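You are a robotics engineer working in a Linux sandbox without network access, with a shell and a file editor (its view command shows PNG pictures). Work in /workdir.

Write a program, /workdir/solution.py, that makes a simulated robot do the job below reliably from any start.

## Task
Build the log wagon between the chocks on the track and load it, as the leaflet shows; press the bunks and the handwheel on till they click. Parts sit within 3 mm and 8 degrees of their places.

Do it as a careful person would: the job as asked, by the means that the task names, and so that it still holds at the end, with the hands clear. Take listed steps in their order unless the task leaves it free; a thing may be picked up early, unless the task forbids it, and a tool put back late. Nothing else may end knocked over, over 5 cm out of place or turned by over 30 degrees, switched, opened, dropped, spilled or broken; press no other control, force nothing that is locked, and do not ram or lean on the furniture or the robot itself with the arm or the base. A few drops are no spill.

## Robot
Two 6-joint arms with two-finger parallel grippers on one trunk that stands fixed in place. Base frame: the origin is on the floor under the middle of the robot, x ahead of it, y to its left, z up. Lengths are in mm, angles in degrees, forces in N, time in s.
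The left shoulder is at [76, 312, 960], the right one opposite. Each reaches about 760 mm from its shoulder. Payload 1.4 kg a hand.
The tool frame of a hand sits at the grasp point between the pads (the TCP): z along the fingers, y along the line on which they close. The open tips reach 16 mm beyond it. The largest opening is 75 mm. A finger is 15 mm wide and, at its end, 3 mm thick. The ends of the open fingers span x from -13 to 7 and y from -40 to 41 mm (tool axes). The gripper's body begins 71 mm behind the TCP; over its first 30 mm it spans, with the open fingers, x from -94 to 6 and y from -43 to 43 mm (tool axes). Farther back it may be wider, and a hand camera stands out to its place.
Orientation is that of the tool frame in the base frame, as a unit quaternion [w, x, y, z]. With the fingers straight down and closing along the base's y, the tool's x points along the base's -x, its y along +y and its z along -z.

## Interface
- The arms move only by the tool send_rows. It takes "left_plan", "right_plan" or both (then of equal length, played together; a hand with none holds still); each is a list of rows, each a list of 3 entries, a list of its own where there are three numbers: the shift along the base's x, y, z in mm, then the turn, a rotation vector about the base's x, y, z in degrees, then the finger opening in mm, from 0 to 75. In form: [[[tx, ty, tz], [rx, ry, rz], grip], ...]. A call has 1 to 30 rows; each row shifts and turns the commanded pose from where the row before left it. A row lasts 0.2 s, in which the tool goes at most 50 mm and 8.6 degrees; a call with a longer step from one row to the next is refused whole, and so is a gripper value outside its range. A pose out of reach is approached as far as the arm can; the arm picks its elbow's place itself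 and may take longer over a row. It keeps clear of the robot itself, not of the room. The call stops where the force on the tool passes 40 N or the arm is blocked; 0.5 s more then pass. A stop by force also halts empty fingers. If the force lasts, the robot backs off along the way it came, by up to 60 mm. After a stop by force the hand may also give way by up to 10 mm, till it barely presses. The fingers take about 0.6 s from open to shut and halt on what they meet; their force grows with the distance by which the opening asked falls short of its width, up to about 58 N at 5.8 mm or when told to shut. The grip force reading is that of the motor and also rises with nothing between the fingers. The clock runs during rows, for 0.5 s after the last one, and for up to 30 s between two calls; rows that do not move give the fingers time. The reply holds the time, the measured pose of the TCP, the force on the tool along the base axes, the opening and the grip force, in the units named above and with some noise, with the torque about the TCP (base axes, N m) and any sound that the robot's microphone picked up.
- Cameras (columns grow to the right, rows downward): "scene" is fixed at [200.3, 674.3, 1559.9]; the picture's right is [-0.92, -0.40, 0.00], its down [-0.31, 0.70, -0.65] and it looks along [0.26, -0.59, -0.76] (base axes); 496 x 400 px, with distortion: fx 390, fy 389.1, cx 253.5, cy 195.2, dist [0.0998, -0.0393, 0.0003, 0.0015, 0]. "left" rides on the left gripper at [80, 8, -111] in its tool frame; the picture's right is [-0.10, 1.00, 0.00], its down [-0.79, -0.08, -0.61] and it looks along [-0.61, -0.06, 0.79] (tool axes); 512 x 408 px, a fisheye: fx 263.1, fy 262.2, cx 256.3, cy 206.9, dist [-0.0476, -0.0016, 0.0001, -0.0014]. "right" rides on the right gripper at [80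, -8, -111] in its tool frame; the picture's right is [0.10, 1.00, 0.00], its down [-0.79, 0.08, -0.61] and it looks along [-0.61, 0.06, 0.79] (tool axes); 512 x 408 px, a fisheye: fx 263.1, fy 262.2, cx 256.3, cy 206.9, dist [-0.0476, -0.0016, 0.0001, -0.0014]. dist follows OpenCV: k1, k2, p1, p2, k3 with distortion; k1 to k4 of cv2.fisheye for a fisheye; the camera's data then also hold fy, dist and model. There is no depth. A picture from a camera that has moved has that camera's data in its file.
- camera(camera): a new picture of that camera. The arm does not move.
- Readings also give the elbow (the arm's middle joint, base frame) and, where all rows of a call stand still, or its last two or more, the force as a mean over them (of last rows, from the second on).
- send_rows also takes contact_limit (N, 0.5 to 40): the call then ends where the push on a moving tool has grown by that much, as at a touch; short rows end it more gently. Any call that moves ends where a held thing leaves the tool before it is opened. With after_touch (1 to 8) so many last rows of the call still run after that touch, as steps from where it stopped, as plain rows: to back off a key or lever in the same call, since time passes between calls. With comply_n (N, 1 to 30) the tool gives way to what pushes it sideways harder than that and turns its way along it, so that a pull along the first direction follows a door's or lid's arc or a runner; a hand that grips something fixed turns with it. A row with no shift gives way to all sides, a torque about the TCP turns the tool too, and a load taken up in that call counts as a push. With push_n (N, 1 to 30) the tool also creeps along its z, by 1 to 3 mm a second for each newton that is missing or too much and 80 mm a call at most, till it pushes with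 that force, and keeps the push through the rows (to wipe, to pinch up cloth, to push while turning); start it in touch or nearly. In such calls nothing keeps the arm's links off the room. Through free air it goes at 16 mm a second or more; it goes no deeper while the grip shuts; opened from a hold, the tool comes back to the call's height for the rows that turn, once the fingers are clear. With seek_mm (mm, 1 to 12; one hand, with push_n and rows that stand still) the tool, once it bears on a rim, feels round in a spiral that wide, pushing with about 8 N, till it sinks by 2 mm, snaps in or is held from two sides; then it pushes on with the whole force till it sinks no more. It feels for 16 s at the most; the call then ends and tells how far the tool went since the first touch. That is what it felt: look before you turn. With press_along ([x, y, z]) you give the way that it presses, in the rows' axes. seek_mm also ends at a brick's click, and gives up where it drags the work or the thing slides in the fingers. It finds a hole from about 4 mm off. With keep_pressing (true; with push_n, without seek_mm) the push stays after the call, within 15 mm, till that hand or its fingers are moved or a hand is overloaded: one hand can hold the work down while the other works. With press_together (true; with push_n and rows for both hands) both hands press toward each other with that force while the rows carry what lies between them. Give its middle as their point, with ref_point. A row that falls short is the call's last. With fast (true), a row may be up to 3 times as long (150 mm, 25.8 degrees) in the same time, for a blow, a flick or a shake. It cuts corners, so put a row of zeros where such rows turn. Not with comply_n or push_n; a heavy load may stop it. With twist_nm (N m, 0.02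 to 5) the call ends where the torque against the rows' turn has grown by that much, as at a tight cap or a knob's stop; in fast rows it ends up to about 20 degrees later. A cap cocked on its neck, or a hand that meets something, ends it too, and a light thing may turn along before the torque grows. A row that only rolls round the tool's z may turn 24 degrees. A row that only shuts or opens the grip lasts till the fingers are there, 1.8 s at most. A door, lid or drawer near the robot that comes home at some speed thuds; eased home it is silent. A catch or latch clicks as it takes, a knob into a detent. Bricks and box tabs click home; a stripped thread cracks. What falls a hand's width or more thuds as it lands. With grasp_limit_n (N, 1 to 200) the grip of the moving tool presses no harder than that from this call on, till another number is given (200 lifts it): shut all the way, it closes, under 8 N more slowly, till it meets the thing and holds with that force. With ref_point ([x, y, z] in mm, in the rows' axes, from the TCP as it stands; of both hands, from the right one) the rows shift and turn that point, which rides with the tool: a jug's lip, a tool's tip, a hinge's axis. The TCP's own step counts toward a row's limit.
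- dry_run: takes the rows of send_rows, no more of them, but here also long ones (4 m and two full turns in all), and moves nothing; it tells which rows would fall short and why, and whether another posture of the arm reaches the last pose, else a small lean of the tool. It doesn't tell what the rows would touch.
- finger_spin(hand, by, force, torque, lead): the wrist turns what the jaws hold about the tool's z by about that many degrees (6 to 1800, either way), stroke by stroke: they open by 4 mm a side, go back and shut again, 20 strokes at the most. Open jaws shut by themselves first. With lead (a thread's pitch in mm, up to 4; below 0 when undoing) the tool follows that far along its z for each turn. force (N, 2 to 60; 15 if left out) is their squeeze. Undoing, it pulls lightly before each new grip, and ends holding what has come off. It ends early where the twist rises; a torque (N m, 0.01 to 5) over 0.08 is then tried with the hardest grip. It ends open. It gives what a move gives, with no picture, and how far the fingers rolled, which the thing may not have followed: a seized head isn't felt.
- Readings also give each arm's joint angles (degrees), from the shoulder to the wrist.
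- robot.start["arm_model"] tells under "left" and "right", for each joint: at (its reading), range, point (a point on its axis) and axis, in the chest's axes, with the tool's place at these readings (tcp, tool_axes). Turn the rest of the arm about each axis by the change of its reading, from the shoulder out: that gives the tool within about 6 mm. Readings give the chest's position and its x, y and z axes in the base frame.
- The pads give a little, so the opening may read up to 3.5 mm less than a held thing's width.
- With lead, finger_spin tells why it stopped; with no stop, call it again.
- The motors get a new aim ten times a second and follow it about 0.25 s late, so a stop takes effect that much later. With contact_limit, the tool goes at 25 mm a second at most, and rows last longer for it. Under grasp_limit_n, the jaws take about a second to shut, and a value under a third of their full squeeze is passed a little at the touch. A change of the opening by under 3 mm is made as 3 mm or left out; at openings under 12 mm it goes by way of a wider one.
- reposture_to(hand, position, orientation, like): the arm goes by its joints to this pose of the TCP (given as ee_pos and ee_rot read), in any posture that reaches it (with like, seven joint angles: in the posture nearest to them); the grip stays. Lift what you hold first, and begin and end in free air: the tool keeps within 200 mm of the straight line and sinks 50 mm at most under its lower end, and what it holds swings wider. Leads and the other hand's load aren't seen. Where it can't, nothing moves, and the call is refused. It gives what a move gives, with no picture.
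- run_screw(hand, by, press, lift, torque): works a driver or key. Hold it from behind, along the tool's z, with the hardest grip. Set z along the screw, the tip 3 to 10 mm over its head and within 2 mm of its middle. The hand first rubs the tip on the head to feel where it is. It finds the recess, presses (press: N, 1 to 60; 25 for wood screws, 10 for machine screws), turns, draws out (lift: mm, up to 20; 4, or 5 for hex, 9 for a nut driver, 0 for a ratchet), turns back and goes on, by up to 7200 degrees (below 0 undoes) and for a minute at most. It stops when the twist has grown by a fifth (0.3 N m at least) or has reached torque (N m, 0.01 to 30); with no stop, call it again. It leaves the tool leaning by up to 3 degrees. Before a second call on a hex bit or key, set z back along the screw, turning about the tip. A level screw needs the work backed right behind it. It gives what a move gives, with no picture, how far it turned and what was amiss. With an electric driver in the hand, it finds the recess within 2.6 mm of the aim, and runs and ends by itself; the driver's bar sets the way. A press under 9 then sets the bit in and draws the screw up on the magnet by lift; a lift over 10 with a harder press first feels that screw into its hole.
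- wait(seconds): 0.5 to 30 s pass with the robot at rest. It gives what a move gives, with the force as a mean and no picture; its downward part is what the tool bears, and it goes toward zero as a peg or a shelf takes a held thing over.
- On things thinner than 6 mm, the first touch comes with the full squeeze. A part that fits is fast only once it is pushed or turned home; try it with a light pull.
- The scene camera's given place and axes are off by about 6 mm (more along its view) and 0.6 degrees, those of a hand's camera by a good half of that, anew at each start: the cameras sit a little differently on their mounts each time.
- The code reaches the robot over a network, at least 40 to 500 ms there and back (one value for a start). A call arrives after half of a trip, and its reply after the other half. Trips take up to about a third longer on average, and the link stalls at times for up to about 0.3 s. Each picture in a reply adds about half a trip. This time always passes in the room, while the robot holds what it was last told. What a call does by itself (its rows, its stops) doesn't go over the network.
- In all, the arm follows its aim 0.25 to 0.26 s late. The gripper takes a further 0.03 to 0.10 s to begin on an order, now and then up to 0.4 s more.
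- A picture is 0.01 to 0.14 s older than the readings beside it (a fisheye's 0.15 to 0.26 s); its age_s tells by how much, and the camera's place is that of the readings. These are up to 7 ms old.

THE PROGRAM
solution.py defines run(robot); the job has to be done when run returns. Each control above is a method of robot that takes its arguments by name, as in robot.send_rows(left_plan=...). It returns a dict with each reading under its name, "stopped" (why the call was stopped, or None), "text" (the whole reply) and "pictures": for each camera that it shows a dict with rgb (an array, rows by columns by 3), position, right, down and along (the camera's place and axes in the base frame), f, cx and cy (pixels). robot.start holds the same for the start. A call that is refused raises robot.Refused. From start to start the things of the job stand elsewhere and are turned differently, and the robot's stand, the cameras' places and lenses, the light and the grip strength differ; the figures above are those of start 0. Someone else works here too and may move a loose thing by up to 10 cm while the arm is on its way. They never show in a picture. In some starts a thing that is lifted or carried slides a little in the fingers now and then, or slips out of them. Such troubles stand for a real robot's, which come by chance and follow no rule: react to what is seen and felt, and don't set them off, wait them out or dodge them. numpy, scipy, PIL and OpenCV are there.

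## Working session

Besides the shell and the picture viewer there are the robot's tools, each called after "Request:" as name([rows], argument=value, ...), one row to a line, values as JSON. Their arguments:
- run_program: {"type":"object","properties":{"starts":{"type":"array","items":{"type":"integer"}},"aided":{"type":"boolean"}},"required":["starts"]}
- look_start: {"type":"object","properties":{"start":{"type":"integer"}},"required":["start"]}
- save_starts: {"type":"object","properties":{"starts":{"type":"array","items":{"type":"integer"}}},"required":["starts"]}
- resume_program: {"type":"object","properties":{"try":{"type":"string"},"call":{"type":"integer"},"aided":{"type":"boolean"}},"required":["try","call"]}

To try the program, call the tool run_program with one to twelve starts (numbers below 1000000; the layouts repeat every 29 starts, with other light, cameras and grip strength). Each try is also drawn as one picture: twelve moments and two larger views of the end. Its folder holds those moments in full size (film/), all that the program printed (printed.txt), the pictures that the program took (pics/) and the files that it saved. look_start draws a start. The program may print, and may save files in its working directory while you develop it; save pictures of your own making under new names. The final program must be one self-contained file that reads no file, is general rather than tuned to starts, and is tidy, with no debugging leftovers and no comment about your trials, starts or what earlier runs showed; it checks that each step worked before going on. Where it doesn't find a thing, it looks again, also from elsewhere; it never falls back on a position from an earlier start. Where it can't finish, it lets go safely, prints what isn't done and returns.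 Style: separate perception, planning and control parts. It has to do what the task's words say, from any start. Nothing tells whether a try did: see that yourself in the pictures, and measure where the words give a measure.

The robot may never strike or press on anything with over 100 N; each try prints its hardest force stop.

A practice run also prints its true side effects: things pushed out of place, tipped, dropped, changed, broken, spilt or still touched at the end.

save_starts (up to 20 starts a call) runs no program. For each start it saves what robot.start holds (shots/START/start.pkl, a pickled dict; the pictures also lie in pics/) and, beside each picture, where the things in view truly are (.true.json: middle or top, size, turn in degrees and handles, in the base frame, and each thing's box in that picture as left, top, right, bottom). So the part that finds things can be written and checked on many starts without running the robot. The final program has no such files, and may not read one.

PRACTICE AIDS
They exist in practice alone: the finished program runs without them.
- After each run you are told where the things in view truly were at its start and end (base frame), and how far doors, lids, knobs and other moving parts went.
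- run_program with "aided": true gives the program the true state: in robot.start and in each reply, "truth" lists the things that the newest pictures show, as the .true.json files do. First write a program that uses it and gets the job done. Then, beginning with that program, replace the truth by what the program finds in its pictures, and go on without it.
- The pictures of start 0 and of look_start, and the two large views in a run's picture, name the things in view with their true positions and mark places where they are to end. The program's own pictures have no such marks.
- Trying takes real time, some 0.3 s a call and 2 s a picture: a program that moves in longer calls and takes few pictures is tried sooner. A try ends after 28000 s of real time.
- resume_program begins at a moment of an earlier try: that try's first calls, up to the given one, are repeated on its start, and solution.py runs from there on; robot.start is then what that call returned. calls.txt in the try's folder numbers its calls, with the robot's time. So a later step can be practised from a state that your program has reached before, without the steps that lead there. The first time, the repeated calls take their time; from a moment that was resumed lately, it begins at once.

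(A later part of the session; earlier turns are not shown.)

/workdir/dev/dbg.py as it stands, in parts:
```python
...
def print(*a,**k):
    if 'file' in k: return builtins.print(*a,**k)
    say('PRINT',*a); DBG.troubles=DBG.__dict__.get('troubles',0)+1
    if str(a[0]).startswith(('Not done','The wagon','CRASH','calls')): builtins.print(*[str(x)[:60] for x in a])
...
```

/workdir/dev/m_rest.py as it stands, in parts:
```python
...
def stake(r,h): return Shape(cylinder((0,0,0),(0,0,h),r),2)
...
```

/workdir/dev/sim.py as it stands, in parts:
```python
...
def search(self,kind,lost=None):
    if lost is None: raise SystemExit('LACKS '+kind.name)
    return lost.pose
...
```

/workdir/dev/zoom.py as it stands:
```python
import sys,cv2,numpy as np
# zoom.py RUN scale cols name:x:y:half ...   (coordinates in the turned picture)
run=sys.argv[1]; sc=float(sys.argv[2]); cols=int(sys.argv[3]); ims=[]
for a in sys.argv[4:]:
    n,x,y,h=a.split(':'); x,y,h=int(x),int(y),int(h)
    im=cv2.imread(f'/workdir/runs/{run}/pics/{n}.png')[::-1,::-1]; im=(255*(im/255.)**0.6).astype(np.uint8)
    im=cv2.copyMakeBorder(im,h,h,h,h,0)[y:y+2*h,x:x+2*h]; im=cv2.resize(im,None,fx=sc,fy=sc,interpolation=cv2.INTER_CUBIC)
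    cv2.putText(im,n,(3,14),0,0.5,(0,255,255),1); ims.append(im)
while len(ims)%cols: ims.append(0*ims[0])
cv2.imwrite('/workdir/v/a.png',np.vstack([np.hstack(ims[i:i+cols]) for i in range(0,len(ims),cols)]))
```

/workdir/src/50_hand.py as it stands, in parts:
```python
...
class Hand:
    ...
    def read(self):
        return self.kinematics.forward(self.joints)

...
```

```bash
cd /workdir; sed -n 95,286p src/20_parts.py; cat dev/dbg.py; nproc
```

```text
def way_out(tool):
    """The way in which open fingers leave a part: as nearly upward as their pads allow."""
    return unit(EZ - tool[:3, 1] * tool[2, 1])


def tip_depth(lean):
    """How far the fingertips reach below the middle of the pads at a lean."""
    return 5.5 * np.cos(np.radians(lean)) + 6 * np.sin(np.radians(lean))


def grips(width, closing, down, points, leans, both_hands=False, fitting=True, cost=0.0):
    """Ways to hold a part, with the middle of the pads at each point; the first is the best.

    A lean turns the hand about the line on which it closes, its camera going down. Only a fitting grip
    serves to put the part in its place."""
    found = []
    for sign, (rank, point), lean in itertools.product(SIDES if both_hands else (1,), enumerate(points), leans):
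        y = sign * np.array(closing, float)
        rot = np.array([np.cross(y, down), y, down]).T @ about(EY, -lean)
        found.append(Grip(pose(point - rot @ PAD, rot), width, cost + 0.25 * rank + ((lean - 10) / 28) ** 2, fitting))
    return found


def turnings(axis, step, flip=None):
    spins = [spun(axis, angle) for angle in range(0, 360, step)]
    return spins if flip is None else spins + [spun(flip, 180) @ spin for spin in spins]


UPRIGHT = [(EX, 0, 0, 0)]


def topplings(axis, angles):
    """A block stands upright, or is let go at a tilt about an axis and falls to the nearest of these angles."""
    return UPRIGHT + [(axis, settled + 32 * side, settled, 3) for settled in angles for side in SIDES]


class Kind:
    """A kind of part: its shape, the turns that leave it the same, how to hold it and lay it, and how deep it goes in.

    A rest is an axis, the angles about it at which the part is let go and settles, and the height that it falls.
    One with a pivot also goes in a little tilted about that line along its x, which lets the arm reach farther."""

    def __init__(self, name, shape, symmetries=(np.eye(4),), ways=(), depth=0.0, centre=(0, 0, 0), axis=None,
                 rests=UPRIGHT, pivot=None):
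        self.name, self.shape, self.depth, self.centre, self.axis = name, shape, depth, np.array(centre, float), axis
        self.symmetries, self.grips = np.array(symmetries), list(ways)
        self.tilts = {} if pivot is None else {
            angle: pose(pivot * EZ) @ spun(EX, angle) @ pose(-pivot * EZ) for angle in (-9, -7, -5, -3, 3, 5, 7, 9)}
        self.radius = np.linalg.norm(shape.hull - self.centre, axis=1).max()
        self.rests = [Rest(self.lying(about(line, released), height), self.lying(about(line, settled)))
                      for line, released, settled, height in rests]

    def lying(self, rot, height=0.0):
        """The pose in which it has its middle over the origin and its lowest point at a height."""
        return pose((*-(rot @ self.centre)[:2], height - (self.shape.hull @ rot[2]).min()), rot)

    def nearest(self, t, goal):
        """Of the poses that look like t, the one that is turned least from the goal."""
        alike = t @ self.symmetries
        best = alike[(alike[:, :3, :3] * goal[:3, :3]).sum((1, 2)).argmax()]
        if self.axis is None:
            return best
        return best @ spun(self.axis, np.degrees(rotvec(best[:3, :3].T @ goal[:3, :3]) @ self.axis))


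LEANS = (*range(-40, 40, 10), *range(35, 66, 5))
TRACK = Kind("track", track_shape(), turnings(EZ, 180))
LEAFLET = Kind("leaflet", leaflet_shape(), centre=(-90, 0, 15))
FRAME_BOARD = Kind("frame board", frame_board_shape())
LOG_BOARD = Kind("log board", log_board_shape(), turnings(EZ, 180))
LANDMARKS = (TRACK, FRAME_BOARD, LOG_BOARD, LEAFLET)
WHEELSET = Kind("wheelset", wheelset_shape(), turnings(EY, 10, EZ),
                grips(6, EX, -EZ, [(0, y, 0) for y in (0, 4, -4, 8, -8)], range(0, 56, 5)), 8, axis=EY)
FRAME = Kind("frame", frame_shape(), ways=grips(14, EY, -EZ, [(x, 0, 35) for x in (0, 14, -14)], LEANS, True),
             depth=14, centre=(0, 0, 35.5), pivot=14)
COUPLER = Kind("coupler", coupler_shape(), depth=7, centre=(0, 0, 6), rests=topplings(EX, (0, 90, -90)), pivot=1,
               ways=grips(17.6, EY, -EZ, [(x, 0, z) for z in (7.3, 8.5, 9.7) for x in (-9, -6)], LEANS, True)
               + [grip for lean in range(0, 51, 10)
                  for grip in grips(12.4, EX, -EZ, [(13.6, 1, 9 + tip_depth(lean))], [lean], True, cost=3.0)]
               + grips(39.4, EX, -EZ, [(0, 2.5, z) for z in (7.5, 9.7)], LEANS, True, False, 1.0)
               + grips(39.4, EX, EY, [(0, 0, 5)], LEANS[:8], True, False, 1.0)
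               + grips(39.4, EX, -EY, [(0, 3, 5)], LEANS[:8], True, False, 1.0)
               + grips(39.4, EX, EZ, [(0, 2.5, 3)], LEANS[:8], True, False, 1.0))
BUNK = Kind("bunk", bunk_shape(), turnings(EZ, 180), depth=8, centre=(0, 0, 7),
            rests=topplings(EY, [0]) + [(EX, 90, 90, 0), (EX, 180, 180, 0)],
            ways=grips(18, EX, -EZ, [(0, y, z) for y in (0, 12, -12) for z in (8.5, 10.5)], LEANS)
            + grips(14, EZ, EX, [(x, y, 7) for x in (-5, -2) for y in (0, 22, -22)], LEANS, True, False, 1.0)
            + grips(18, EX, EZ, [(0, y, z) for z in (2.5, 5) for y in (0, 22, -22)], LEANS, False, False, 1.0))
HANDWHEEL = Kind("handwheel", handwheel_shape(), turnings(EZ, 10), depth=7, centre=(0, 0, 6.5), axis=EZ,
                 rests=UPRIGHT + [(EX, tilt, 52, height) for tilt, height in ((60, 3), (72, 3), (84, 3), (88, 14))],
                 ways=grips(25.5, EY, -EZ, [(0, 0, 9.5), (0, 0, 11)], LEANS)
                 + grips(9.6, EY, EZ, [(0, 0, 1.5), (0, 0, 0)], LEANS[:3] + LEANS[-7:], False, False, 1.0))
STAKE = Kind("stake", stake_shape(), turnings(EZ, 10), depth=9, centre=(0, 0, 30), axis=EZ, rests=[(EX, 90, 90, 0)],
             ways=grips(7.8, EY, -EZ, [(0, 0, 46), (0, 0, 53)], LEANS)
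             + grips(7.8, EY, -EZ, [(-4.6, 0, 44)], range(55, 91, 5))
             + grips(7.8, EY, -EZ, [(4.6, 0, 44)], range(-55, -29, 5), cost=3.0)
             + grips(7.8, EY, EX, [(-4.4, 0, 34)], LEANS[2:9], True, False, 1.0))
LOG = Kind("log", log_shape(), turnings(EX, 10, EZ),
           grips(30, EY, -EZ, [(x, 0, z) for x in (0, 14, -14) for z in (0.5, 2.5)], range(-30, 51, 10)), 10, axis=EX)


class Thing:
    """A thing in the room. One that sits on another goes along with it."""

    def __init__(self, kind, t):
        self.kind, self.carrier = kind, None
        self.doubted = self.inspected = self.lost = False
        self.pose = t

    @property
    def pose(self):
        return self.own if self.carrier is None else self.carrier.pose @ self.own

    @pose.setter
    def pose(self, t):
        self.own = t if self.carrier is None else inverse(self.carrier.pose) @ t

    @property
    def centre(self):
        return apply(self.pose, self.kind.centre)

    @property
    def solids(self):
        return self.kind.shape.body.at(self.pose)

    @property
    def toppled(self):
        """Whether it lies on another side than its foot; which one, only a close look tells."""
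        return len(self.kind.rests) > 1 and self.pose[2, 2] < 0.8

    def mount_on(self, carrier):
        t = self.pose
        self.carrier = carrier
        self.pose = t

    def rides_on(self, other):
        return self is other or isinstance(self.carrier, Thing) and self.carrier.rides_on(other)


class Place:
    """Where a part belongs, on the part in the place below. Its way there is straight down, or slants at first."""

    def __init__(self, name, kind, below, own, slant=(0, 0, 0), entry=20.0):
        self.name, self.kind, self.below, self.own, self.part = name, kind, below, own, None
        self.slant, self.entry = np.array(slant, float), kind.depth + entry
        self.snaps, self.clicked, self.tries, self.end_play = kind in (BUNK, HANDWHEEL), False, 0, TOLERANCE

    def over(self, height=0.0):
        aside = self.slant * np.clip(height - self.kind.depth, 0, 22)
        return self.below.part.pose @ pose(height * EZ + aside) @ self.own

    def miss(self, part):
        """How far a part is from the place: a shift in the place's axes, and an angle."""
        t = self.kind.nearest(inverse(self.over()) @ part.pose, np.eye(4))
        return t[:3, 3], gap(t, np.eye(4))[1]

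    def holds(self, part):
        """Whether a part is in the place; one that snaps in may still have to be pressed home."""
        shift, angle = self.miss(part)
        shift[2] -= np.clip(shift[2], 0, self.snaps * (self.kind.depth - 4.5))
        return np.linalg.norm(shift) < TOLERANCE and abs(shift[0]) < self.end_play and angle < 10

    def blocked_by(self, thing):
        """Whether a thing lies in the place or in the last of the way there."""
        shape, skin = self.kind.shape, apply(thing.pose, thing.kind.shape.skin)
        return any(min(shape.body.at(t).distance(skin).min(), thing.solids.distance(apply(t, shape.skin)).min()) < -2
                   for t in map(self.over, (0, 5, 12)))

    def take_in(self, part):
        self.part = part
        part.mount_on(self.below.part)
        part.pose = self.kind.nearest(part.pose, self.over())

    @property
    def filled(self):
        return self.part is not None and (self.clicked or self.holds(self.part))

    @property
    def done(self):
        return self.clicked if self.snaps else self.filled


def place_of(landmark):
    place = Place(landmark.kind.name, landmark.kind, None, landmark.pose)
    place.part = landmark
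    return place


def rack_places(board):
    return [Place("borrowed stake", STAKE, place_of(board), hole) for hole in stake_holes()]


# ---- development harness ----
import pickle, time, os, re, traceback
np.set_printoptions(precision=2, suppress=True, linewidth=200)
cv2.setNumThreads(1)
class DBG:
    n=0; f=None; truth={}; t0=time.process_time(); shot=0; robot=None
def say(*a):
    if DBG.f is None: DBG.f=open('log.txt','w')
    print('[%d %.0fs]'%(DBG.n,time.process_time()-DBG.t0),*a,file=DBG.f,flush=True)
_call=Link.call
def call(self,name,**a):
    DBG.n+=1
    r=_call(self,name,**a)
    if r.get('truth'): DBG.last_truth=r['truth']
    for t in r.get('truth',[]): DBG.truth[(t['name'],tuple(t['centre']))]=t
    txt=r['text']; extra=[l for l in txt.split('\n') if not re.match(r'(time_s|left_|right_|chest|$)',l)]
    if name!='camera' and (r.get('stopped') or len(extra)>DBG.__dict__.get('quiet',1)): say('   >>',name,{k:v for k,v in a.items() if 'plan' not in k},r.get('stopped'),' / '.join(extra)[:400])
    return r
Link.call=call
def dd(a,b):
    d=difference(a,b); d[3:]=np.degrees(d[3:]); return d
def overlay(v,things,scene,centre,name,half=80,sc=3):
    u=np.round(v.project(centre)).astype(int); u=np.clip(u,half-20,[511-half+20,407-half+20])
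    im=cv2.warpAffine(v.rgb[:,:,::-1],np.array([[-sc,0,sc*(u[0]+half)],[0,-sc,sc*(u[1]+half)]],float),(2*half*sc,2*half*sc),flags=cv2.INTER_CUBIC)
    im=(255*(im/255.)**0.7).astype(np.uint8)
    for t,col in zip(things,[(0,0,255),(255,255,0),(0,255,255),(255,0,255)]*3):
        for q in (u+half-visible_lines(t.kind.shape,t.pose,v,scene.screens(t))[1])*sc: cv2.circle(im,tuple(np.round(q*16).astype(int)),14,col,-1,cv2.LINE_AA,4)
    cv2.putText(im,name,(5,18),0,0.55,(0,255,255),2); os.makedirs('o',exist_ok=True); cv2.imwrite('o/'+name+'.jpg',im,[1,88])
_look=Worker.look
def look(self,hands,spreads=None,expected=None):
    before={t:t.pose for t in spreads or {}}; own={t:t.own for t in before}; tools=[h.tool for h in hands]
    missing=_look(self,hands,spreads,expected); views=list(self.scene.views)[-len(hands):]
    for k,(h,v,t) in enumerate(zip(hands,views,tools)):
        name='%03d'%v.n
        say('  look',name,h.side,'share %.2f'%v.share,'innov',dd(h.tool,t),'doubt %.2f'%v.doubt(h.tool[:3,3]))
        if spreads: overlay(v,list(spreads),self.scene,list(spreads)[0].centre,name)
        if DBG.__dict__.get('keep',True):
            os.makedirs('w',exist_ok=True)
            pickle.dump(dict(truth=v.truth,before=[(t.kind.name,p) for t,p in before.items()],rgb=v.rgb,side=h.side,pose=v.pose,cov=v.covariance,share=v.share,mount=v.mount,opening=v.fingers.opening,screens=(v.screens.poses,v.screens.halves,v.screens.round),things=[(t.kind.name,t.pose,t is h.held) for t in self.scene.things]),open('w/'+name+'.pkl','wb'))
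    for t in before:
        each=[edge_terms(t.kind.shape,t.pose,v,1.5,self.scene.screens(t)) for v in views]
        say('     ',t.kind.name,'MISSING' if t in missing else '',' '.join('%.2f/%d'%(support(*e,np.zeros(6)),len(e[1])) for e in each),'own moved',dd(t.own,own[t]),'at',t.pose[:3,3])
    return missing
Worker.look=look
class _P(pickle.Pickler):
    def persistent_id(s,o):
        if isinstance(o,Kind): return ('kind',o.name)
        if isinstance(o,type) and globals().get(o.__name__) is o: return ('class',o.__name__)
        if o is DBG.robot: return ('robot','')
class _U(pickle.Unpickler):
    def persistent_load(s,p):
        if p[0]=='kind': return [k for k in globals().values() if isinstance(k,Kind) and k.name==p[1]][0]
        return globals()[p[1]] if p[0]=='class' else DBG.robot
def checkpoint(w,name):
    views=w.scene.views; w.scene.views=collections.deque(maxlen=views.maxlen); reading=w.link.reading; w.link.reading={k:v for k,v in reading.items() if k!='pictures'}
    with open('cp_%s.pkl'%name,'wb') as f: _P(f).dump((w,DBG.n,DBG.truth))
    w.scene.views=views; w.link.reading=reading; say('== checkpoint',name,'call',DBG.n)
def restore(robot,path):
    DBG.robot=robot; w,DBG.n,DBG.truth=_U(open(path,'rb')).load(); return w
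def save_lens(robot):
    if 'left' in robot.start.get('pictures',{}): pickle.dump(robot.start['pictures'],open('lens.pkl','wb'))

_restore=restore
def restore(robot,path):
    w=_restore(robot,path)
    for h in w.hands:
        h.strain=np.zeros(6)
        if not hasattr(h,'wander'): h.wander=np.zeros(6); h.last_joints=h.motors
    return w
_plan=Job.plan
def plan(self,place,parts):
    t0=time.process_time(); r=_plan(self,place,parts)
    if r is None: say('PLAN',place.name,'NONE','%.1fs'%(time.process_time()-t0)); return r
    part,tr=r; say('PLAN',place.name,part.centre,tr.arm.side,'cost %.1f'%tr.cost,'take',tr.take.tool[:3,2],'%.0f'%tr.take.opening,'put',tr.put.tool[:3,2],'%.0f'%tr.put.opening,'stage',tr.stage and tr.stage.settled[:3,3],'%.1fs'%(time.process_time()-t0)); return r
Job.plan=plan
def traced(cls,name,show):
    f=getattr(cls,name)
    def g(self,*a,**k):
        r=f(self,*a,**k); say('  ',name,*show(self,r,*a)); return r
    setattr(cls,name,g)
def _miss(f): m=f.place.miss(f.part); return m[0],'%.1f'%m[1]
traced(Fitting,'align',lambda s,r,*a:_miss(s)); traced(Fitting,'lower',lambda s,r,*a:(a[0],*_miss(s),s.hand.force))
traced(Fitting,'run',lambda s,r,*a:('RESULT',s.place.name,*_miss(s)))
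traced(Hand,'feel_in',lambda s,r,*a:(s.side,s.force,s.tool[:3,3])); traced(Worker,'rake',lambda s,r,*a:('RAKED',a[1].centre,'r %.0f'%np.linalg.norm((a[1].centre-a[0].arm.base)[:2]))); traced(Worker,'let_go',lambda s,r,*a:(a[0].force,))
traced(Hand,'bear',lambda s,r,*a:(s.side,'%.0f'%a[1],'clicks',s.link.clicks,'F',s.force,'tip',apply(s.tool,a[0]),'strain',s.strain.round(1))); traced(Worker,'take',lambda s,r,*a:('opening',a[0].opening))
Builder=Job
_refine=refine
def refine(kind,t,views,others):
    t0=time.process_time(); f=_refine(kind,t,views,others)
    if f.support>LOOKS[kind].least-0.15: say('     refine',kind.name,apply(f.pose,kind.centre),'s%.2f p%.2f'%(f.support,paint_score(kind,f.pose,views)),'up %.2f'%f.pose[2,2],len(views),'%.1fs'%(time.process_time()-t0))
    return f
_find=find
def find(kind,views,low,high,count,others,hints=(),margin=0.):
    r=_find(kind,views,low,high,count,others,hints,margin); say('FIND',kind.name,count,len(views),'views ->',[apply(t,kind.centre) for t in r[0]],len(r[1]))
    if getattr(DBG,'keepfind',True) and DBG.f is not None:
        os.makedirs('f',exist_ok=True); pickle.dump(dict(kind=kind.name,views=[getattr(v,'n',None) for v in views],low=low,high=high,count=count,others=(others.poses,others.halves,others.round),hints=hints,found=r[0]),open('f/%03d_%s.pkl'%(DBG.n,kind.name.replace(' ','')),'wb'))
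    return r
_snap=Worker.snap
def snap(self,hand):
    v=_snap(self,hand); v.n=DBG.n; v.truth=DBG.__dict__.get('last_truth'); return v
Worker.snap=snap

import builtins
def print(*a,**k):
    if 'file' in k: return builtins.print(*a,**k)
    say('PRINT',*a); DBG.troubles=DBG.__dict__.get('troubles',0)+1
    if str(a[0]).startswith(('Not done','The wagon','CRASH','calls')): builtins.print(*[str(x)[:60] for x in a])
_work_on=Job.work_on
def work_on(self,place):
    if DBG.n>getattr(DBG,"cap",2600) or DBG.__dict__.get('troubles',0)>22: raise RuntimeError('dev cap')
    checkpoint(self,'%04d'%DBG.n); return _work_on(self,place)
Job.work_on=work_on
_glide=Hand.glide
def glide(self,point,goal,*a):
    n=DBG.n; r=_glide(self,point,goal,*a); say('     glide',self.side,'left %.1f'%r,'off',(apply(self.tool,point)-goal)[:2],'F',self.force,DBG.n-n,'calls'); return r
Hand.glide=glide
for _n in ('search','put_away','withdraw','review','set_down'): traced(Job,_n,lambda s,r,*a:(r if not isinstance(r,np.ndarray) else r[:3,3],))
_run=run
def run(robot):
    DBG.robot=robot; save_lens(robot)
    try: _run(robot)
    except Exception: say(traceback.format_exc()); print('CRASH',traceback.format_exc()[-400:])
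    print('calls',DBG.n,'cpu %.0f'%(time.process_time()-DBG.t0))
traced(Snapping,'run',lambda s,r,*a:('SNAPPED',s.place.name,*_miss(s)))
_restore2=restore
def restore(robot,path):
    w=_restore2(robot,path)
    for p in w.places: p.snaps=p.kind in (BUNK,HANDWHEEL); p.tries=getattr(p,'tries',0)
    return w
_restore3=restore
def restore(robot,path):
    w=_restore3(robot,path)
    if not hasattr(w,'bound_for'): w.bound_for=w.rack=None
    w.link.hands=w.hands
    return w
_plan_stroke=plan_stroke
def plan_stroke(arm,part,held,*a):
    t0=time.process_time(); s=_plan_stroke(arm,part,held,*a)
    if s is None: say('PLAN stroke NONE')
    else: tool=s.first@inverse(held); say('PLAN stroke',part.kind.name,part.centre,'r %.0f'%np.linalg.norm((part.centre-arm.base)[:2]),'yaw %.0f'%yaw_of(part.pose),'shift',s.shift[:2],'up',s.first[:3,2],'q',arm.solve(tool).round(),'%.1fs'%(time.process_time()-t0))
    return s

_ps=plan_snapping
def plan_snapping(arm,other,*a):
    t0=time.process_time(); r=_ps(arm,other,*a)
    say('PLAN snapping',r and ('cost %.1f %.1f'%(r[0].cost,r[1].cost),r[0].tool[:3,2].round(2).tolist(),r[1].tool[:3,2].round(2).tolist(),apply(r[1].tool,r[1].tip).round().tolist()),'%.1fs'%(time.process_time()-t0)); return r
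_restore4=restore
def restore(robot,path):
    w=_restore4(robot,path)
    for h in w.hands: h.mount_support=getattr(h,'mount_support',0.9)
    return w

_restore5=restore
def restore(robot,path):
    w=_restore5(robot,path); w.link.popped=getattr(w.link,'popped',False); w.efforts=collections.Counter()
    for t in w.scene.things: t.lost=getattr(t,'lost',False)
    for p in w.places: p.end_play=getattr(p,'end_play',TOLERANCE)
    return w
_blockers=Job.blockers
def blockers(self,place):
    r=_blockers(self,place)
    if r: say('PLAN BLOCKERS',place.name,[(t.kind.name,t.centre) for t in r])
    return r
Job.blockers=blockers
traced(Job,'find_unsnapped',lambda s,r,*a:('UNSNAPPED',[(p.name,p.clicked,p.miss(p.part)[0].round(1).tolist()) for p in s.places if p.snaps and p.part]))
_restore6=restore
def restore(robot,path):
    w=_restore6(robot,path); w.reviewed=getattr(w,'reviewed',False)
    for p in w.places: p.tries=getattr(p,'tries',0)
    w.scene.mat=w.scene.mat[w.scene.mat[:,0]>NEAREST_X]
    return w
_restore7=restore
def restore(robot,path):
    w=_restore7(robot,path)
    for t in w.scene.things: t.inspected=getattr(t,'inspected',False)
    return w

_follow=Hand.follow
def follow(self,path,learn=True):
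    held=np.abs(self.kinematics.clipped(np.array(path))-np.array(path)).max(0)
    if held.max()>0.3: say('   CLIP',self.side,held.round(1))
    try: _follow(self,path,learn)
    finally:
        if np.linalg.norm(self.force)>8: say('   FORCE',self.side,'%.0f'%np.linalg.norm(self.force),self.force,'learn',learn,len(path),'held',self.held and self.held.kind.name,'lag %.1f'%gap(self.kinematics.forward(self.motors),self.kinematics.forward(path[-1]))[0])
Hand.follow=follow
_build=Job.build
def build(self):
    try: _build(self)
    except Trouble: raise
    except Exception: say(traceback.format_exc()); raise
Job.build=build
_plan_path=plan_path
def plan_path(*a,**k):
    t0=time.process_time(); r=_plan_path(*a,**k); dt=time.process_time()-t0
    if dt>1.5 or r is None or len(r)>2: say('   PATH',r and len(r),'%.1fs'%dt)
    return r
def push(w,length):
    frame=w.scene.of(FRAME)[0]; h=w.left; w.park(w.right); kept=frame.pose.copy()
    t=plan_touch(h.arm,apply(frame.pose,(10,-19,46)),w.scene.room+w.scene.solids())
    w.touch(h,t,frame); h.line(shifted(h.tool,-13*EZ),3,learn=False)
    h.line(shifted(h.tool,frame.pose[:3,0]*(27+length)),3,learn=False); say('PUSHED',h.force); h.line(shifted(h.tool,-frame.pose[:3,0]*8),3,learn=False); h.rise(70); w.park(h)
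_restore8=restore
def restore(robot,path):
    w=_restore8(robot,path)
    for h in w.hands: k=h.kinematics; h.arm.outward=np.sign((k.points[4]-k.wrist)@k.axes[4])
    return w
2
```

```bash
cd /workdir; cat > dev/stakestat.py <<'E'
import sys,glob,re,numpy as np
np.set_printoptions(precision=1,suppress=True,linewidth=200)
rows=[]
for d in sorted(sum((glob.glob(f'/workdir/runs/{r}_*') for r in sys.argv[1:]),[])):
    try: L=open(d+'/log.txt').read().split('\n')
    except: continue
    cur=None
    for l in L:
        m=re.search(r'PLAN (\w+ stake of the \w+ bunk)',l)
        if m: cur=dict(run=d[-12:],name=m.group(1),moves=[],lows=[],n=l.split()[0][1:]); taken=False
        if not cur: continue
        if ' take opening' in l: taken=True
        m=re.search(r'stake\s+(MISSING)?\s*([\d./ ]+) own moved \[([^\]]*)\]',l)
        if m and taken: cur['moves'].append((m.group(2),np.array(m.group(3).split(),float)))
        m=re.search(r' lower ([\d.]+) \[([^\]]*)\] ([\d.]+) \[([^\]]*)\]',l)
        if m: cur['lows'].append((float(m.group(1)),np.array(m.group(2).split(),float),np.array(m.group(4).split(),float)))
        if ' let_go' in l: taken=False
        m=re.search(r'RESULT .*stake.*\[([^\]]*)\] ([\d.]+)',l)
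        if m: cur['res']=np.array(m.group(1).split(),float); rows.append(cur); cur=None
print(len(rows))
for r in rows:
    tot=sum(m[1][:3] for m in r['moves'])
    print(r['run'],r['n'],r['name'][:4],r['name'][-10:-5],'tot',tot,'lows',' '.join('%.1f(%.1f,%.0fN)'%(l[1][2],np.hypot(*l[1][:2]),l[2][2]) for l in r['lows']),'res',r['res'],'sup',r['moves'][-1][0])
E
python dev/stakestat.py 076 077 | cut -c1-190
```

```text
96
076_start230 568 far  right tot [ 0.8 -0.   0.2] lows 4.1(0.4,0N) 1.6(0.3,-1N) res [-0.1 -0.  -0.5] sup 0.67/40 0.78/33
076_start230 626 far   left tot [ 0.7  0.2 -0.4] lows 5.5(0.2,1N) 1.9(0.3,1N) res [-0.2 -0.3 -0.5] sup 0.71/37 0.83/34
076_start230 674 near right tot [ 1.1  0.1 -0.8] lows 4.3(0.1,1N) 1.8(0.2,1N) res [ 0.3  0.3 -0.5] sup 0.64/35 0.70/34
076_start230 720 near  left tot [ 0.9  0.  -0.1] lows 9.4(0.6,7N) 5.3(0.4,0N) 1.5(0.6,1N) res [ 0.1  0.2 -0.6] sup 0.70/37 0.78/34
076_start231 615 far  right tot [ 0.3  0.1 -1.2] lows 5.3(0.1,-0N) 1.3(0.2,1N) res [ 0.   0.5 -0.6] sup 0.67/37 0.78/34
076_start231 666 far   left tot [3.6 0.1 0. ] lows 9.7(1.3,5N) 9.3(0.4,5N) 5.3(2.0,-1N) 2.1(2.0,-0N) res [ 0.2  0.  -0.7] sup 0.44/37 0.68/39
076_start231 759 near right tot [ 0.3  0.  -0.1] lows 6.3(0.2,0N) 1.5(0.2,-1N) res [ 0.1 -0.1 -0.3] sup 0.70/29 0.49/40
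076_start231 806 near  left tot [0.8 0.1 0.2] lows 5.2(0.1,0N) 2.1(0.1,1N) res [-0.1  0.2 -0.9] sup 0.65/36 0.73/33
076_start233 506 far  right tot [ 0.4 -0.1  0.1] lows 4.9(0.4,1N) -0.3(0.4,2N) res [ 0.2  0.1 -0.8] sup 0.69/31 0.75/26
076_start233 554 far   left tot [1.  0.  0.2] lows 5.0(0.4,1N) 1.6(0.2,-0N) res [-0.1  0.2 -0.9] sup 0.66/35 0.78/34
076_start233 603 near right tot [-0.4 -0.1  3.3] lows 4.7(0.4,1N) 1.7(0.4,1N) res [ 0.6  0.1 -0.6] sup 0.49/37 0.68/31
076_start233 664 near  left tot [ 0.1 -0.2  2.4] lows 1.1(0.7,2N) 1.1(0.7,2N) res [ 0.1 -0.3 -0.4] sup 0.54/36 0.71/43
076_start234 532 far  right tot [ 2.9  0.2 -6. ] lows 6.0(0.1,1N) 2.4(0.2,1N) res [-0.2  0.2 -0.3] sup 0.71/34 0.76/34
076_start234 579 far   left tot [ 0.8 -0.  -0.3] lows 5.5(0.3,0N) 1.5(0.1,1N) res [ 0.   0.3 -0. ] sup 0.74/32 0.78/33
076_start234 629 near right tot [-0.2 -0.1  2. ] lows 6.2(0.4,1N) 1.7(0.5,0N) res [ 0.   0.1 -0.7] sup 0.72/36 0.57/35
076_start234 680 near  left tot [ 1.2  0.1 -1.2] lows 10.1(0.8,8N) 4.7(0.5,0N) 1.7(0.3,2N) res [-0.4  0.1 -0.8] sup 0.67/33 0.77/31
076_start236 647 far  right tot [-0.2 -0.2  5.3] lows 2.0(1.0,2N) 2.0(1.1,2N) res [ 0.2  0.4 -0.5] sup 0.71/33 0.75/33
076_start236 688 far   left tot [ 0.8  0.1 -0.2] lows 5.3(0.3,2N) 1.8(0.1,1N) res [ 0.7  0.2 -0.7] sup 0.63/35 0.81/32
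076_start236 735 near right tot [-1.7  0.1  4.8] lows 4.2(0.7,1N) 1.9(0.6,1N) res [ 0.1  0.2 -0.5] sup 0.60/31 0.72/19
076_start236 783 near  left tot [ 0.5 -0.2  0.4] lows 4.3(0.7,0N) 1.3(0.5,0N) res [-0.1  0.4 -0.8] sup 0.64/35 0.77/36
076_start237 590 far  right tot [-0.1 -0.2  2. ] lows 5.3(0.1,0N) 1.1(0.1,1N) res [-0.1  0.3 -1. ] sup 0.72/46 0.82/36
076_start237 639 far   left tot [ 1.2  0.  -0.5] lows 5.3(0.3,0N) -0.4(0.3,2N) res [ 0.1 -0.1 -0.3] sup 0.63/36 0.78/26
076_start237 691 near right tot [-0.1 -0.   2.9] lows 4.3(0.1,1N) 1.4(0.6,1N) res [ 0.1  0.3 -0.6] sup 0.58/41 0.69/33
076_start237 739 near  left tot [-0.2 -0.1 -0. ] lows 3.4(0.4,0N) 1.2(0.4,1N) res [-0.1 -0.2 -0.3] sup 0.62/35 0.80/35
076_start238 536 far  right tot [ 1.3  0.1 -3.5] lows 4.8(0.1,1N) 1.4(0.0,1N) res [-0.1  0.4 -0.6] sup 0.70/44 0.80/36
076_start238 613 far   left tot [2.6 0.  2.7] lows -0.3(0.4,1N) -0.3(0.5,1N) res [-0.2  0.1 -0.9] sup 0.66/33 0.80/29
076_start238 653 near right tot [1.5 0.1 0.5] lows 5.2(0.2,0N) 1.5(0.3,1N) res [ 0.1  0.2 -0.6] sup 0.70/39 0.78/30
076_start238 704 near  left tot [0.3 0.  0.5] lows 4.2(0.3,0N) 1.9(0.2,2N) res [-0.5 -0.2  0.1] sup 0.61/33 0.76/43
076_start240 769 far  right tot [ 0.2  0.3 -0.9] lows 5.2(0.3,1N) 3.6(0.2,2N) res [ 0.1  0.  -0.9] sup 0.70/37 0.74/36
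076_start240 815 far   left tot [-0.9 -0.1  0.3] lows 3.7(0.1,0N) 1.2(0.1,0N) res [-0.2  0.1 -0. ] sup 0.71/44 0.78/34
076_start240 868 near right tot [-0.2 -0.   1.9] lows 5.6(0.3,0N) 1.6(0.3,1N) res [ 0.   0.2 -0.9] sup 0.64/44 0.69/32
076_start240 929 near  left tot [0.1 0.1 0.1] lows 4.8(0.1,1N) 0.1(0.3,1N) res [-0.2 -0.1 -0.8] sup 0.65/31 0.82/27
076_start241 507 far  right tot [ 0.5 -0.1 -0. ] lows 4.6(0.4,0N) 1.5(0.3,0N) res [ 0.1  0.4 -0.7] sup 0.65/45 0.78/35
076_start241 552 far   left tot [-0.8 -0.2  0.8] lows 4.0(0.3,1N) 1.7(0.1,-0N) res [-0.2  0.3 -0.8] sup 0.65/35 0.76/35
076_start241 604 near right tot [-0.3 -0.2  0.3] lows 4.5(0.4,2N) 2.1(0.3,1N) res [-0.2 -0.  -0.7] sup 0.46/41 0.73/33
076_start241 647 near  left tot [ 0.4 -0.2  0.2] lows 10.3(1.1,4N) 4.7(0.2,1N) 1.3(0.3,0N) res [-0.  -0.2 -0.5] sup 0.61/37 0.77/35
076_start244 574 far  right tot [ 0.8  0.2 -2.8] lows 5.1(0.7,1N) 1.1(0.2,2N) res [ 0.1 -0.1 -0.9] sup 0.66/43 0.79/34
076_start244 627 far   left tot [1.4 0.1 0. ] lows 5.3(0.5,0N) 1.8(0.2,1N) res [ 0.3 -0.1 -0.6] sup 0.67/40 0.77/34
076_start244 675 near right tot [0.7 0.2 0.2] lows 9.5(0.8,2N) 5.4(0.4,0N) 1.3(0.4,1N) res [ 0.1  0.1 -0.6] sup 0.72/33 0.60/34
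076_start244 742 near  left tot [ 0.7 -0.1 -0.7] lows 5.1(0.3,1N) 1.6(0.2,0N) res [-0.3 -0.1 -0. ] sup 0.73/35 0.68/27
076_start245 671 far  right tot [ 0.1  0.1 -1.8] lows 6.2(0.5,1N) 1.1(0.1,-0N) res [ 0.1  0.1 -0.4] sup 0.70/36 0.80/33
076_start245 717 far   left tot [ 0.3 -0.2  2.8] lows 8.0(0.4,1N) 3.3(0.2,0N) 1.5(0.2,2N) res [ 0.   0.3 -0.7] sup 0.67/43 0.79/39
076_start245 809 near right tot [-0.7  0.2  3.2] lows 6.5(0.3,1N) 1.4(0.2,1N) res [-0.2  0.5 -0.7] sup 0.68/40 0.66/33
076_start245 857 near  left tot [ 1.4 -0.1  0.1] lows 6.0(3.6,2N) 1.8(0.7,2N) res [-0.8  0.3 -0.5] sup 0.72/36 0.77/39
076_start246 766 far  right tot [ 0.4  0.  -0. ] lows 5.4(0.1,1N) 1.4(0.1,1N) res [ 0.   0.4 -0.3] sup 0.72/41 0.80/35
076_start246 813 far   left tot [-0.2  0.2 -1.7] lows 6.5(0.1,1N) 1.3(0.2,0N) res [-0.3  0.1 -0.7] sup 0.69/39 0.78/36
076_start246 872 near right tot [ 1.1  0.  -0.6] lows 4.5(0.2,1N) 1.6(0.3,2N) res [-0.1 -0.1 -0.7] sup 0.68/37 0.71/34
076_start246 921 near  left tot [ 1.   0.2 -2.3] lows 5.8(0.5,2N) 2.1(0.4,-1N) res [-0.1  0.2 -0. ] sup 0.63/32 0.74/30
077_start247 562 far  right tot [-1.4 -0.2  3.2] lows 5.7(0.6,0N) 0.5(0.6,1N) res [-0.2  0.1 -0.8] sup 0.71/33 0.74/25
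077_start247 610 far   left tot [ 2.2  0.  -0.5] lows 5.0(0.7,-1N) -0.5(0.7,1N) res [-0.1 -0.3  0. ] sup 0.59/29 0.66/35
077_start247 668 near right tot [ 2.7  0.2 -4.8] lows 5.4(0.2,-0N) 1.7(0.3,1N) res [-0.2  0.3 -0.4] sup 0.58/34 0.69/34
077_start247 716 near  left tot [-0.1  0.  -0.5] lows 4.4(0.2,1N) 1.6(0.3,1N) res [ 0.2  0.1 -0.7] sup 0.66/36 0.78/36
077_start248 556 far  right tot [ 1.2  0.1 -1.7] lows 5.0(0.6,-1N) 1.4(0.1,1N) res [-0.1  0.3 -0.5] sup 0.67/40 0.82/33
077_start248 603 far   left tot [0.5 0.  0.6] lows 6.0(0.2,1N) 1.5(0.1,1N) res [-0.  -0.1 -0.8] sup 0.68/36 0.81/34
077_start248 657 near right tot [0.7 0.3 0.9] lows 9.9(1.4,3N) 4.8(0.2,0N) 2.1(0.1,2N) res [ 0.2  0.1 -0.6] sup 0.68/38 0.64/34
077_start248 722 near  left tot [ 3.3  0.2 -0.5] lows 4.6(2.7,0N) 4.0(2.2,2N) res [-0.3  0.1 -0.5] sup 0.71/36 0.57/34
077_start249 572 far  right tot [-0.6 -0.3  1.7] lows 4.9(0.5,1N) 1.6(0.4,1N) res [-0.1  0.4 -0. ] sup 0.61/44 0.65/36
077_start249 647 far   left tot [ 0.6 -0.  -0.1] lows 4.2(0.4,0N) -0.1(0.4,0N) res [ 0.1 -0.2 -0.9] sup 0.69/37 0.76/26
077_start249 695 near right tot [ 0.6  0.4 -0.8] lows 5.0(0.3,1N) 0.8(0.4,1N) res [-0.1  0.2 -0.7] sup 0.43/36 0.77/27
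077_start249 754 near  left tot [ 0.1  0.3 -0. ] lows 4.7(0.5,1N) 1.3(0.5,2N) res [ 0.1  0.1 -0.4] sup 0.60/33 0.67/49
077_start250 594 far  right tot [ 0.6 -0.2  1. ] lows 5.7(0.1,-0N) 0.6(0.2,1N) res [-0.1  0.2 -0.9] sup 0.64/39 0.78/28
077_start250 659 far   left tot [ 0.6  0.2 -0.4] lows 6.0(0.3,2N) 1.1(0.2,1N) res [ 0.3  0.1 -0.6] sup 0.59/44 0.79/34
077_start250 710 near right tot [2.4 0.3 0.2] lows 3.6(2.5,1N) 1.2(2.3,1N) res [-0.5 -0.2 -0.1] sup 0.58/47 0.70/39
077_start250 761 near  left tot [0.9 0.1 4.3] lows 1.3(0.2,2N) 1.2(0.3,2N) res [-0.8 -0.  -0.6] sup 0.61/38 0.80/43
077_start251 634 far  right tot [ 1.4 -0.2 -1.6] lows 4.5(0.3,1N) 1.9(0.1,1N) res [ 0.1  0.3 -0.8] sup 0.59/44 0.77/36
077_start251 694 far   left tot [-0.9 -0.1  1.4] lows 6.8(0.2,-1N) 2.3(0.4,1N) res [-0.1  0.1 -0.5] sup 0.61/36 0.76/33
077_start251 745 near right tot [ 1.7 -0.  -1.5] lows 4.0(0.2,1N) 1.9(0.2,1N) res [-0.3  0.  -0.7] sup 0.62/40 0.65/35
077_start251 818 near  left tot [0.4 0.1 2.8] lows 5.2(0.1,0N) 0.6(0.3,1N) res [ 0.3  0.  -0.8] sup 0.72/34 0.79/30
077_start252 542 far  right tot [-0.1 -0.1  0.4] lows 4.6(0.3,1N) 1.0(0.5,1N) res [-0.1  0.3 -0.7] sup 0.62/44 0.60/35
077_start252 592 far   left tot [-0.3 -0.2  1.5] lows 5.9(0.6,1N) 0.1(0.3,2N) res [0.2 0.1 0.5] sup 0.73/36 0.72/29
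077_start252 641 near right tot [1.2 0.1 6.8] lows -2.1(1.5,2N) -2.4(1.6,2N) res [ 0.1  0.5 -0.1] sup 0.67/33 0.56/29
077_start252 680 near  left tot [ 0.5  0.1 -0.3] lows 4.6(0.2,-0N) 1.9(0.3,1N) res [-0.1 -0.2  0. ] sup 0.50/34 0.79/34
077_start253 629 far  right tot [ 0.3  0.2 -2.7] lows 5.0(0.1,1N) 1.2(0.2,1N) res [-0.   0.  -0.4] sup 0.66/42 0.80/31
077_start253 695 far   left tot [ 0.4 -0.1 -0.2] lows 6.2(0.3,1N) 1.3(0.1,1N) res [-0.2  0.2 -1. ] sup 0.72/42 0.81/33
077_start253 743 near right tot [ 1.9 -0.1  0.9] lows 9.0(2.1,8N) 5.4(0.2,2N) 1.5(0.2,1N) res [-0.   0.2 -0.7] sup 0.69/41 0.65/35
077_start253 811 near  left tot [ 0.4 -0.2  1.1] lows 6.0(0.6,-0N) 2.1(0.2,1N) res [ 0.8  0.1 -0.2] sup 0.59/31 0.76/40
077_start254 796 far  right tot [ 1.4  0.1 -2.9] lows 5.4(0.2,2N) 1.0(0.8,0N) res [-0.1 -0.  -0.4] sup 0.67/38 0.77/31
077_start254 857 far   left tot [ 1.9  0.1 -0.5] lows 3.3(0.6,1N) 1.6(0.5,-0N) res [ 0.2  0.2 -0.9] sup 0.69/37 0.78/34
077_start254 916 near right tot [0.4 0.2 0.1] lows 4.4(0.2,-0N) 0.3(0.2,-1N) res [-0.5  0.2 -0.5] sup 0.61/34 0.68/26
077_start254 966 near  left tot [0.6 0.1 0.1] lows 9.5(1.1,11N) 4.4(0.5,0N) 1.7(0.3,2N) res [-0.7 -0.  -0.1] sup 0.70/36 0.77/41
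077_start255 732 far  right tot [ 1.3 -0.  -3.1] lows 6.3(0.4,1N) 0.6(0.3,1N) res [ 0.1  0.  -0.5] sup 0.70/38 0.81/28
077_start255 786 far   left tot [ 0.3 -0.   1.4] lows 5.7(0.2,0N) 1.4(0.2,1N) res [-0.2  0.2 -0.3] sup 0.72/40 0.82/34
077_start255 876 near right tot [ 0.5 -0.   1.1] lows 5.5(0.5,1N) 1.4(0.2,0N) res [ 0.1  0.3 -0.6] sup 0.60/40 0.70/34
077_start255 952 near  left tot [ 6.2 -0.1  3.5] lows 4.2(0.2,0N) -5.9(0.6,1N) res [ 0.4  0.4 -0.3] sup 0.72/33 0.71/39
077_start256 846 far  right tot [-0.6 -0.1  0.7] lows 6.2(0.2,0N) 1.3(0.3,1N) res [ 0.2 -0.  -0.6] sup 0.61/44 0.78/34
077_start256 894 far   left tot [ 0.3 -0.  -0.7] lows 5.6(0.1,1N) 1.6(0.1,1N) res [-0.   0.3 -0.7] sup 0.68/38 0.81/32
077_start256 955 near right tot [ 0.9 -0.1 -0.3] lows 5.8(0.2,0N) 1.8(0.2,1N) res [ 0.2 -0.  -0.5] sup 0.61/39 0.65/35
077_start256 1045 near  left tot [ 0.7 -0.1  0.4] lows 4.4(0.1,0N) 1.4(0.1,2N) res [-0.   0.1  0.5] sup 0.69/40 0.72/57
077_start257 713 far  right tot [ 1.1  0.1 -0.5] lows 5.6(0.2,1N) 1.8(0.1,1N) res [-0.1  0.   0.1] sup 0.60/38 0.81/32
077_start257 758 far   left tot [ 0.4 -0.  -0.2] lows 5.1(0.3,2N) 1.1(0.4,3N) res [ 0.3  0.2 -0.7] sup 0.69/44 0.81/34
077_start257 810 near right tot [ 0.5  0.1 -0.2] lows 6.0(0.2,1N) 1.3(0.3,1N) res [-0.   0.  -0.4] sup 0.59/44 0.64/36
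077_start257 859 near  left tot [0.7 0.  0.1] lows 9.8(0.8,8N) 4.5(0.1,1N) 2.3(0.5,2N) res [ 0.   0.2 -0.6] sup 0.54/40 0.69/33
077_start258 543 far  right tot [ 0.2 -0.   1. ] lows 5.6(0.4,1N) 1.7(0.2,0N) res [ 0.1  0.1 -0.6] sup 0.63/42 0.75/35
077_start258 599 far   left tot [2.  0.1 0.9] lows 1.7(0.4,-0N) 1.6(0.4,-0N) res [-0.1  0.4 -1. ] sup 0.66/40 0.70/36
077_start258 643 near right tot [ 0.9  0.4 -2.6] lows 6.1(0.5,1N) 1.2(0.4,1N) res [ 0.   0.3 -0.2] sup 0.46/35 0.67/32
077_start258 695 near  left tot [ 1.2  0.1 -1.7] lows 5.2(0.4,0N) 1.9(0.3,0N) res [-0.1 -0.5 -0.4] sup 0.67/33 0.72/31
```

```bash
cd /workdir; python dev/zoom.py 081_start260 3.2 4 851_left:258:230:60 853_left:258:230:60 858_left:258:230:60 876_left:258:230:60; grep -n "def stake_shape" -A8 src/20_parts.py;  grep -n "def bunk_shape" -A10 src/20_parts.py; grep -n "def stake_holes" -A4 src/20_parts.py
```

```text
64:def stake_shape():
65-    return Shape(cylinder((0, 0, 9.2), (0, 0, 60), 3.7) + cylinder((0, 0, 0.3), (0, 0, 10), 2.85), 2.0)
66-
67-
68-def log_shape():
69-    sawn_ends = [((75 * s, 0, 0), radius, s * EX) for s in SIDES for radius in (14.25, 14.55)]
70-    return Shape(cylinder((-75, 0, 0), (75, 0, 0), 14.7), 5.0, rings=sawn_ends)
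71-
72-
58:def bunk_shape():
59-    holes = [((0, 35 * s, 14), 3.15, EZ) for s in SIDES]
60-    return Shape(box(both_ways(8.9), both_ways(43.9), (0, 14)), 3.0, rings=holes,
61-                 slot=box(both_ways(4.1), both_ways(12.1), (0, 8)))
62-
63-
64-def stake_shape():
65-    return Shape(cylinder((0, 0, 9.2), (0, 0, 60), 3.7) + cylinder((0, 0, 0.3), (0, 0, 10), 2.85), 2.0)
66-
67-
68-def log_shape():
77:def stake_holes():
78-    return [pose((48.4, y, 12)) for y in (-122, -85, -48, -11)]
79-
80-
81-def log_board_shape():
```

View /workdir/v/a.png

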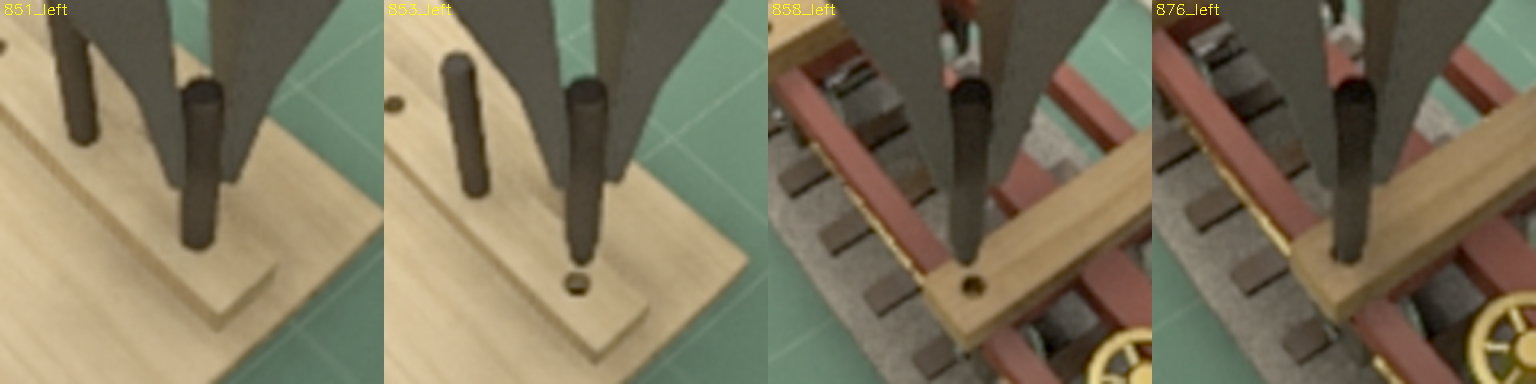

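```bash
cd /workdir; cat > dev/strip.py <<'E'
import sys,glob,os,cv2,numpy as np,pickle
# strip.py run:from:to ...  own/helper overlays, cropped
rows=[]
for a in sys.argv[1:]:
    run,lo,hi=a.split(':'); fs=[f for f in sorted(glob.glob(f'/workdir/runs/{run}/o/*.jpg'),key=lambda f:int(os.path.basename(f)[:-4])) if int(lo)<=int(os.path.basename(f)[:-4])<=int(hi)]
    ims=[]
    for f in fs[:13]:
        im=cv2.imread(f)[100:400,180:300].copy(); cv2.putText(im,os.path.basename(f)[:-4],(3,14),0,0.5,(0,255,255),1); ims.append(im)
    ims+=[0*ims[0]]*(13-len(ims)); rows.append(np.hstack(ims))
cv2.imwrite('/workdir/v/a.png',np.vstack(rows))
E
python dev/strip.py 077_start255:960:1010 077_start252:648:680 076_start236:654:688 076_start234:538:578; awk '/^\[952 /,/RESULT/' runs/077_start255/log.txt | grep -E "stake|lower|glide" | cut -c1-150 | tail -22
```

```text
[952 225s]       stake  0.59/86 own moved [-6.37 -3.8   0.    0.63  0.36 -0.05] at [ 472.18 -137.45  745.7 ]
[952 226s] PLAN near stake of the left bunk [ 457.2  -111.46  746.08] right cost 3.6 take [ 0.28 -0.49 -0.83] 24 put [ 0.12  0.81 -0.57] 16 stage None
[956 227s]       stake  0.69/77 own moved [ 0.11 -0.03  0.    0.26  0.15 -0.24] at [ 472.29 -137.49  745.7 ]
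[959 227s]       stake  0.62/76 own moved [ 0.    0.13 -0.    0.2   0.11  0.02] at [ 472.29 -137.36  745.7 ]
[962 227s]      glide right left 0.1 off [-0.17 -0.49] F [-3.3 -4.   2.2] 3 calls
[964 227s]       stake  0.61/55 own moved [-0.42  0.11 -0.01 -0.1  -0.02 -0.87] at [ 472.03 -137.16  745.69]
[966 228s]       stake  0.65/55 own moved [-0.02 -0.03  0.01 -0.    0.    0.07] at [ 471.61 -136.65  770.52]
[971 230s]       stake  0.72/54 0.66/67 own moved [-0.42 -0.06 -0.25  0.01  0.22  0.  ] at [543.19  54.59 852.64]
[974 231s]       stake  0.74/54 0.59/67 own moved [ 0.17 -0.    0.12  0.01 -0.01 -0.03] at [538.21  53.47 836.36]
[981 231s]      glide right left -1.8 off [-0.26  0.21] F [0.6 0.9 1.7] 7 calls
[983 231s]      glide right left -0.2 off [-0.14 -0.53] F [-6.4 -1.8  0.3] 2 calls
[991 231s]      glide right left -2.1 off [-0.42 -0.41] F [-3.9 -2.5  0.2] 8 calls
[993 232s]       stake  0.72/42 0.59/54 own moved [ 0.06  0.05  0.09 -0.04  0.04  0.05] at [539.15  54.87 824.11]
[993 232s]    lower 5.5 [-0.14  0.15  4.21] 0.2 [-3.9 -2.5  0.2]
[998 232s]      glide right left 0.2 off [0.45 0.46] F [ 0.1 -0.5  1.2] 5 calls
[1000 233s]       stake  0.72/33 0.71/39 own moved [ 6.35 -0.06  3.57  0.02  0.38 -0.22] at [539.1   54.39 814.12]
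[1000 233s]    lower 2 [ 0.39  0.41 -5.9 ] 0.4 [ 0.1 -0.5  1.2]
[1004 235s]       stake  0.85/53 0.56/62 own moved [ 0.02  0.01  5.59 -0.21  0.36  0.  ] at [539.25  54.46 819.82]
[1004 235s]    run RESULT near stake of the left bunk [ 0.41  0.43 -0.3 ] 0.1
```

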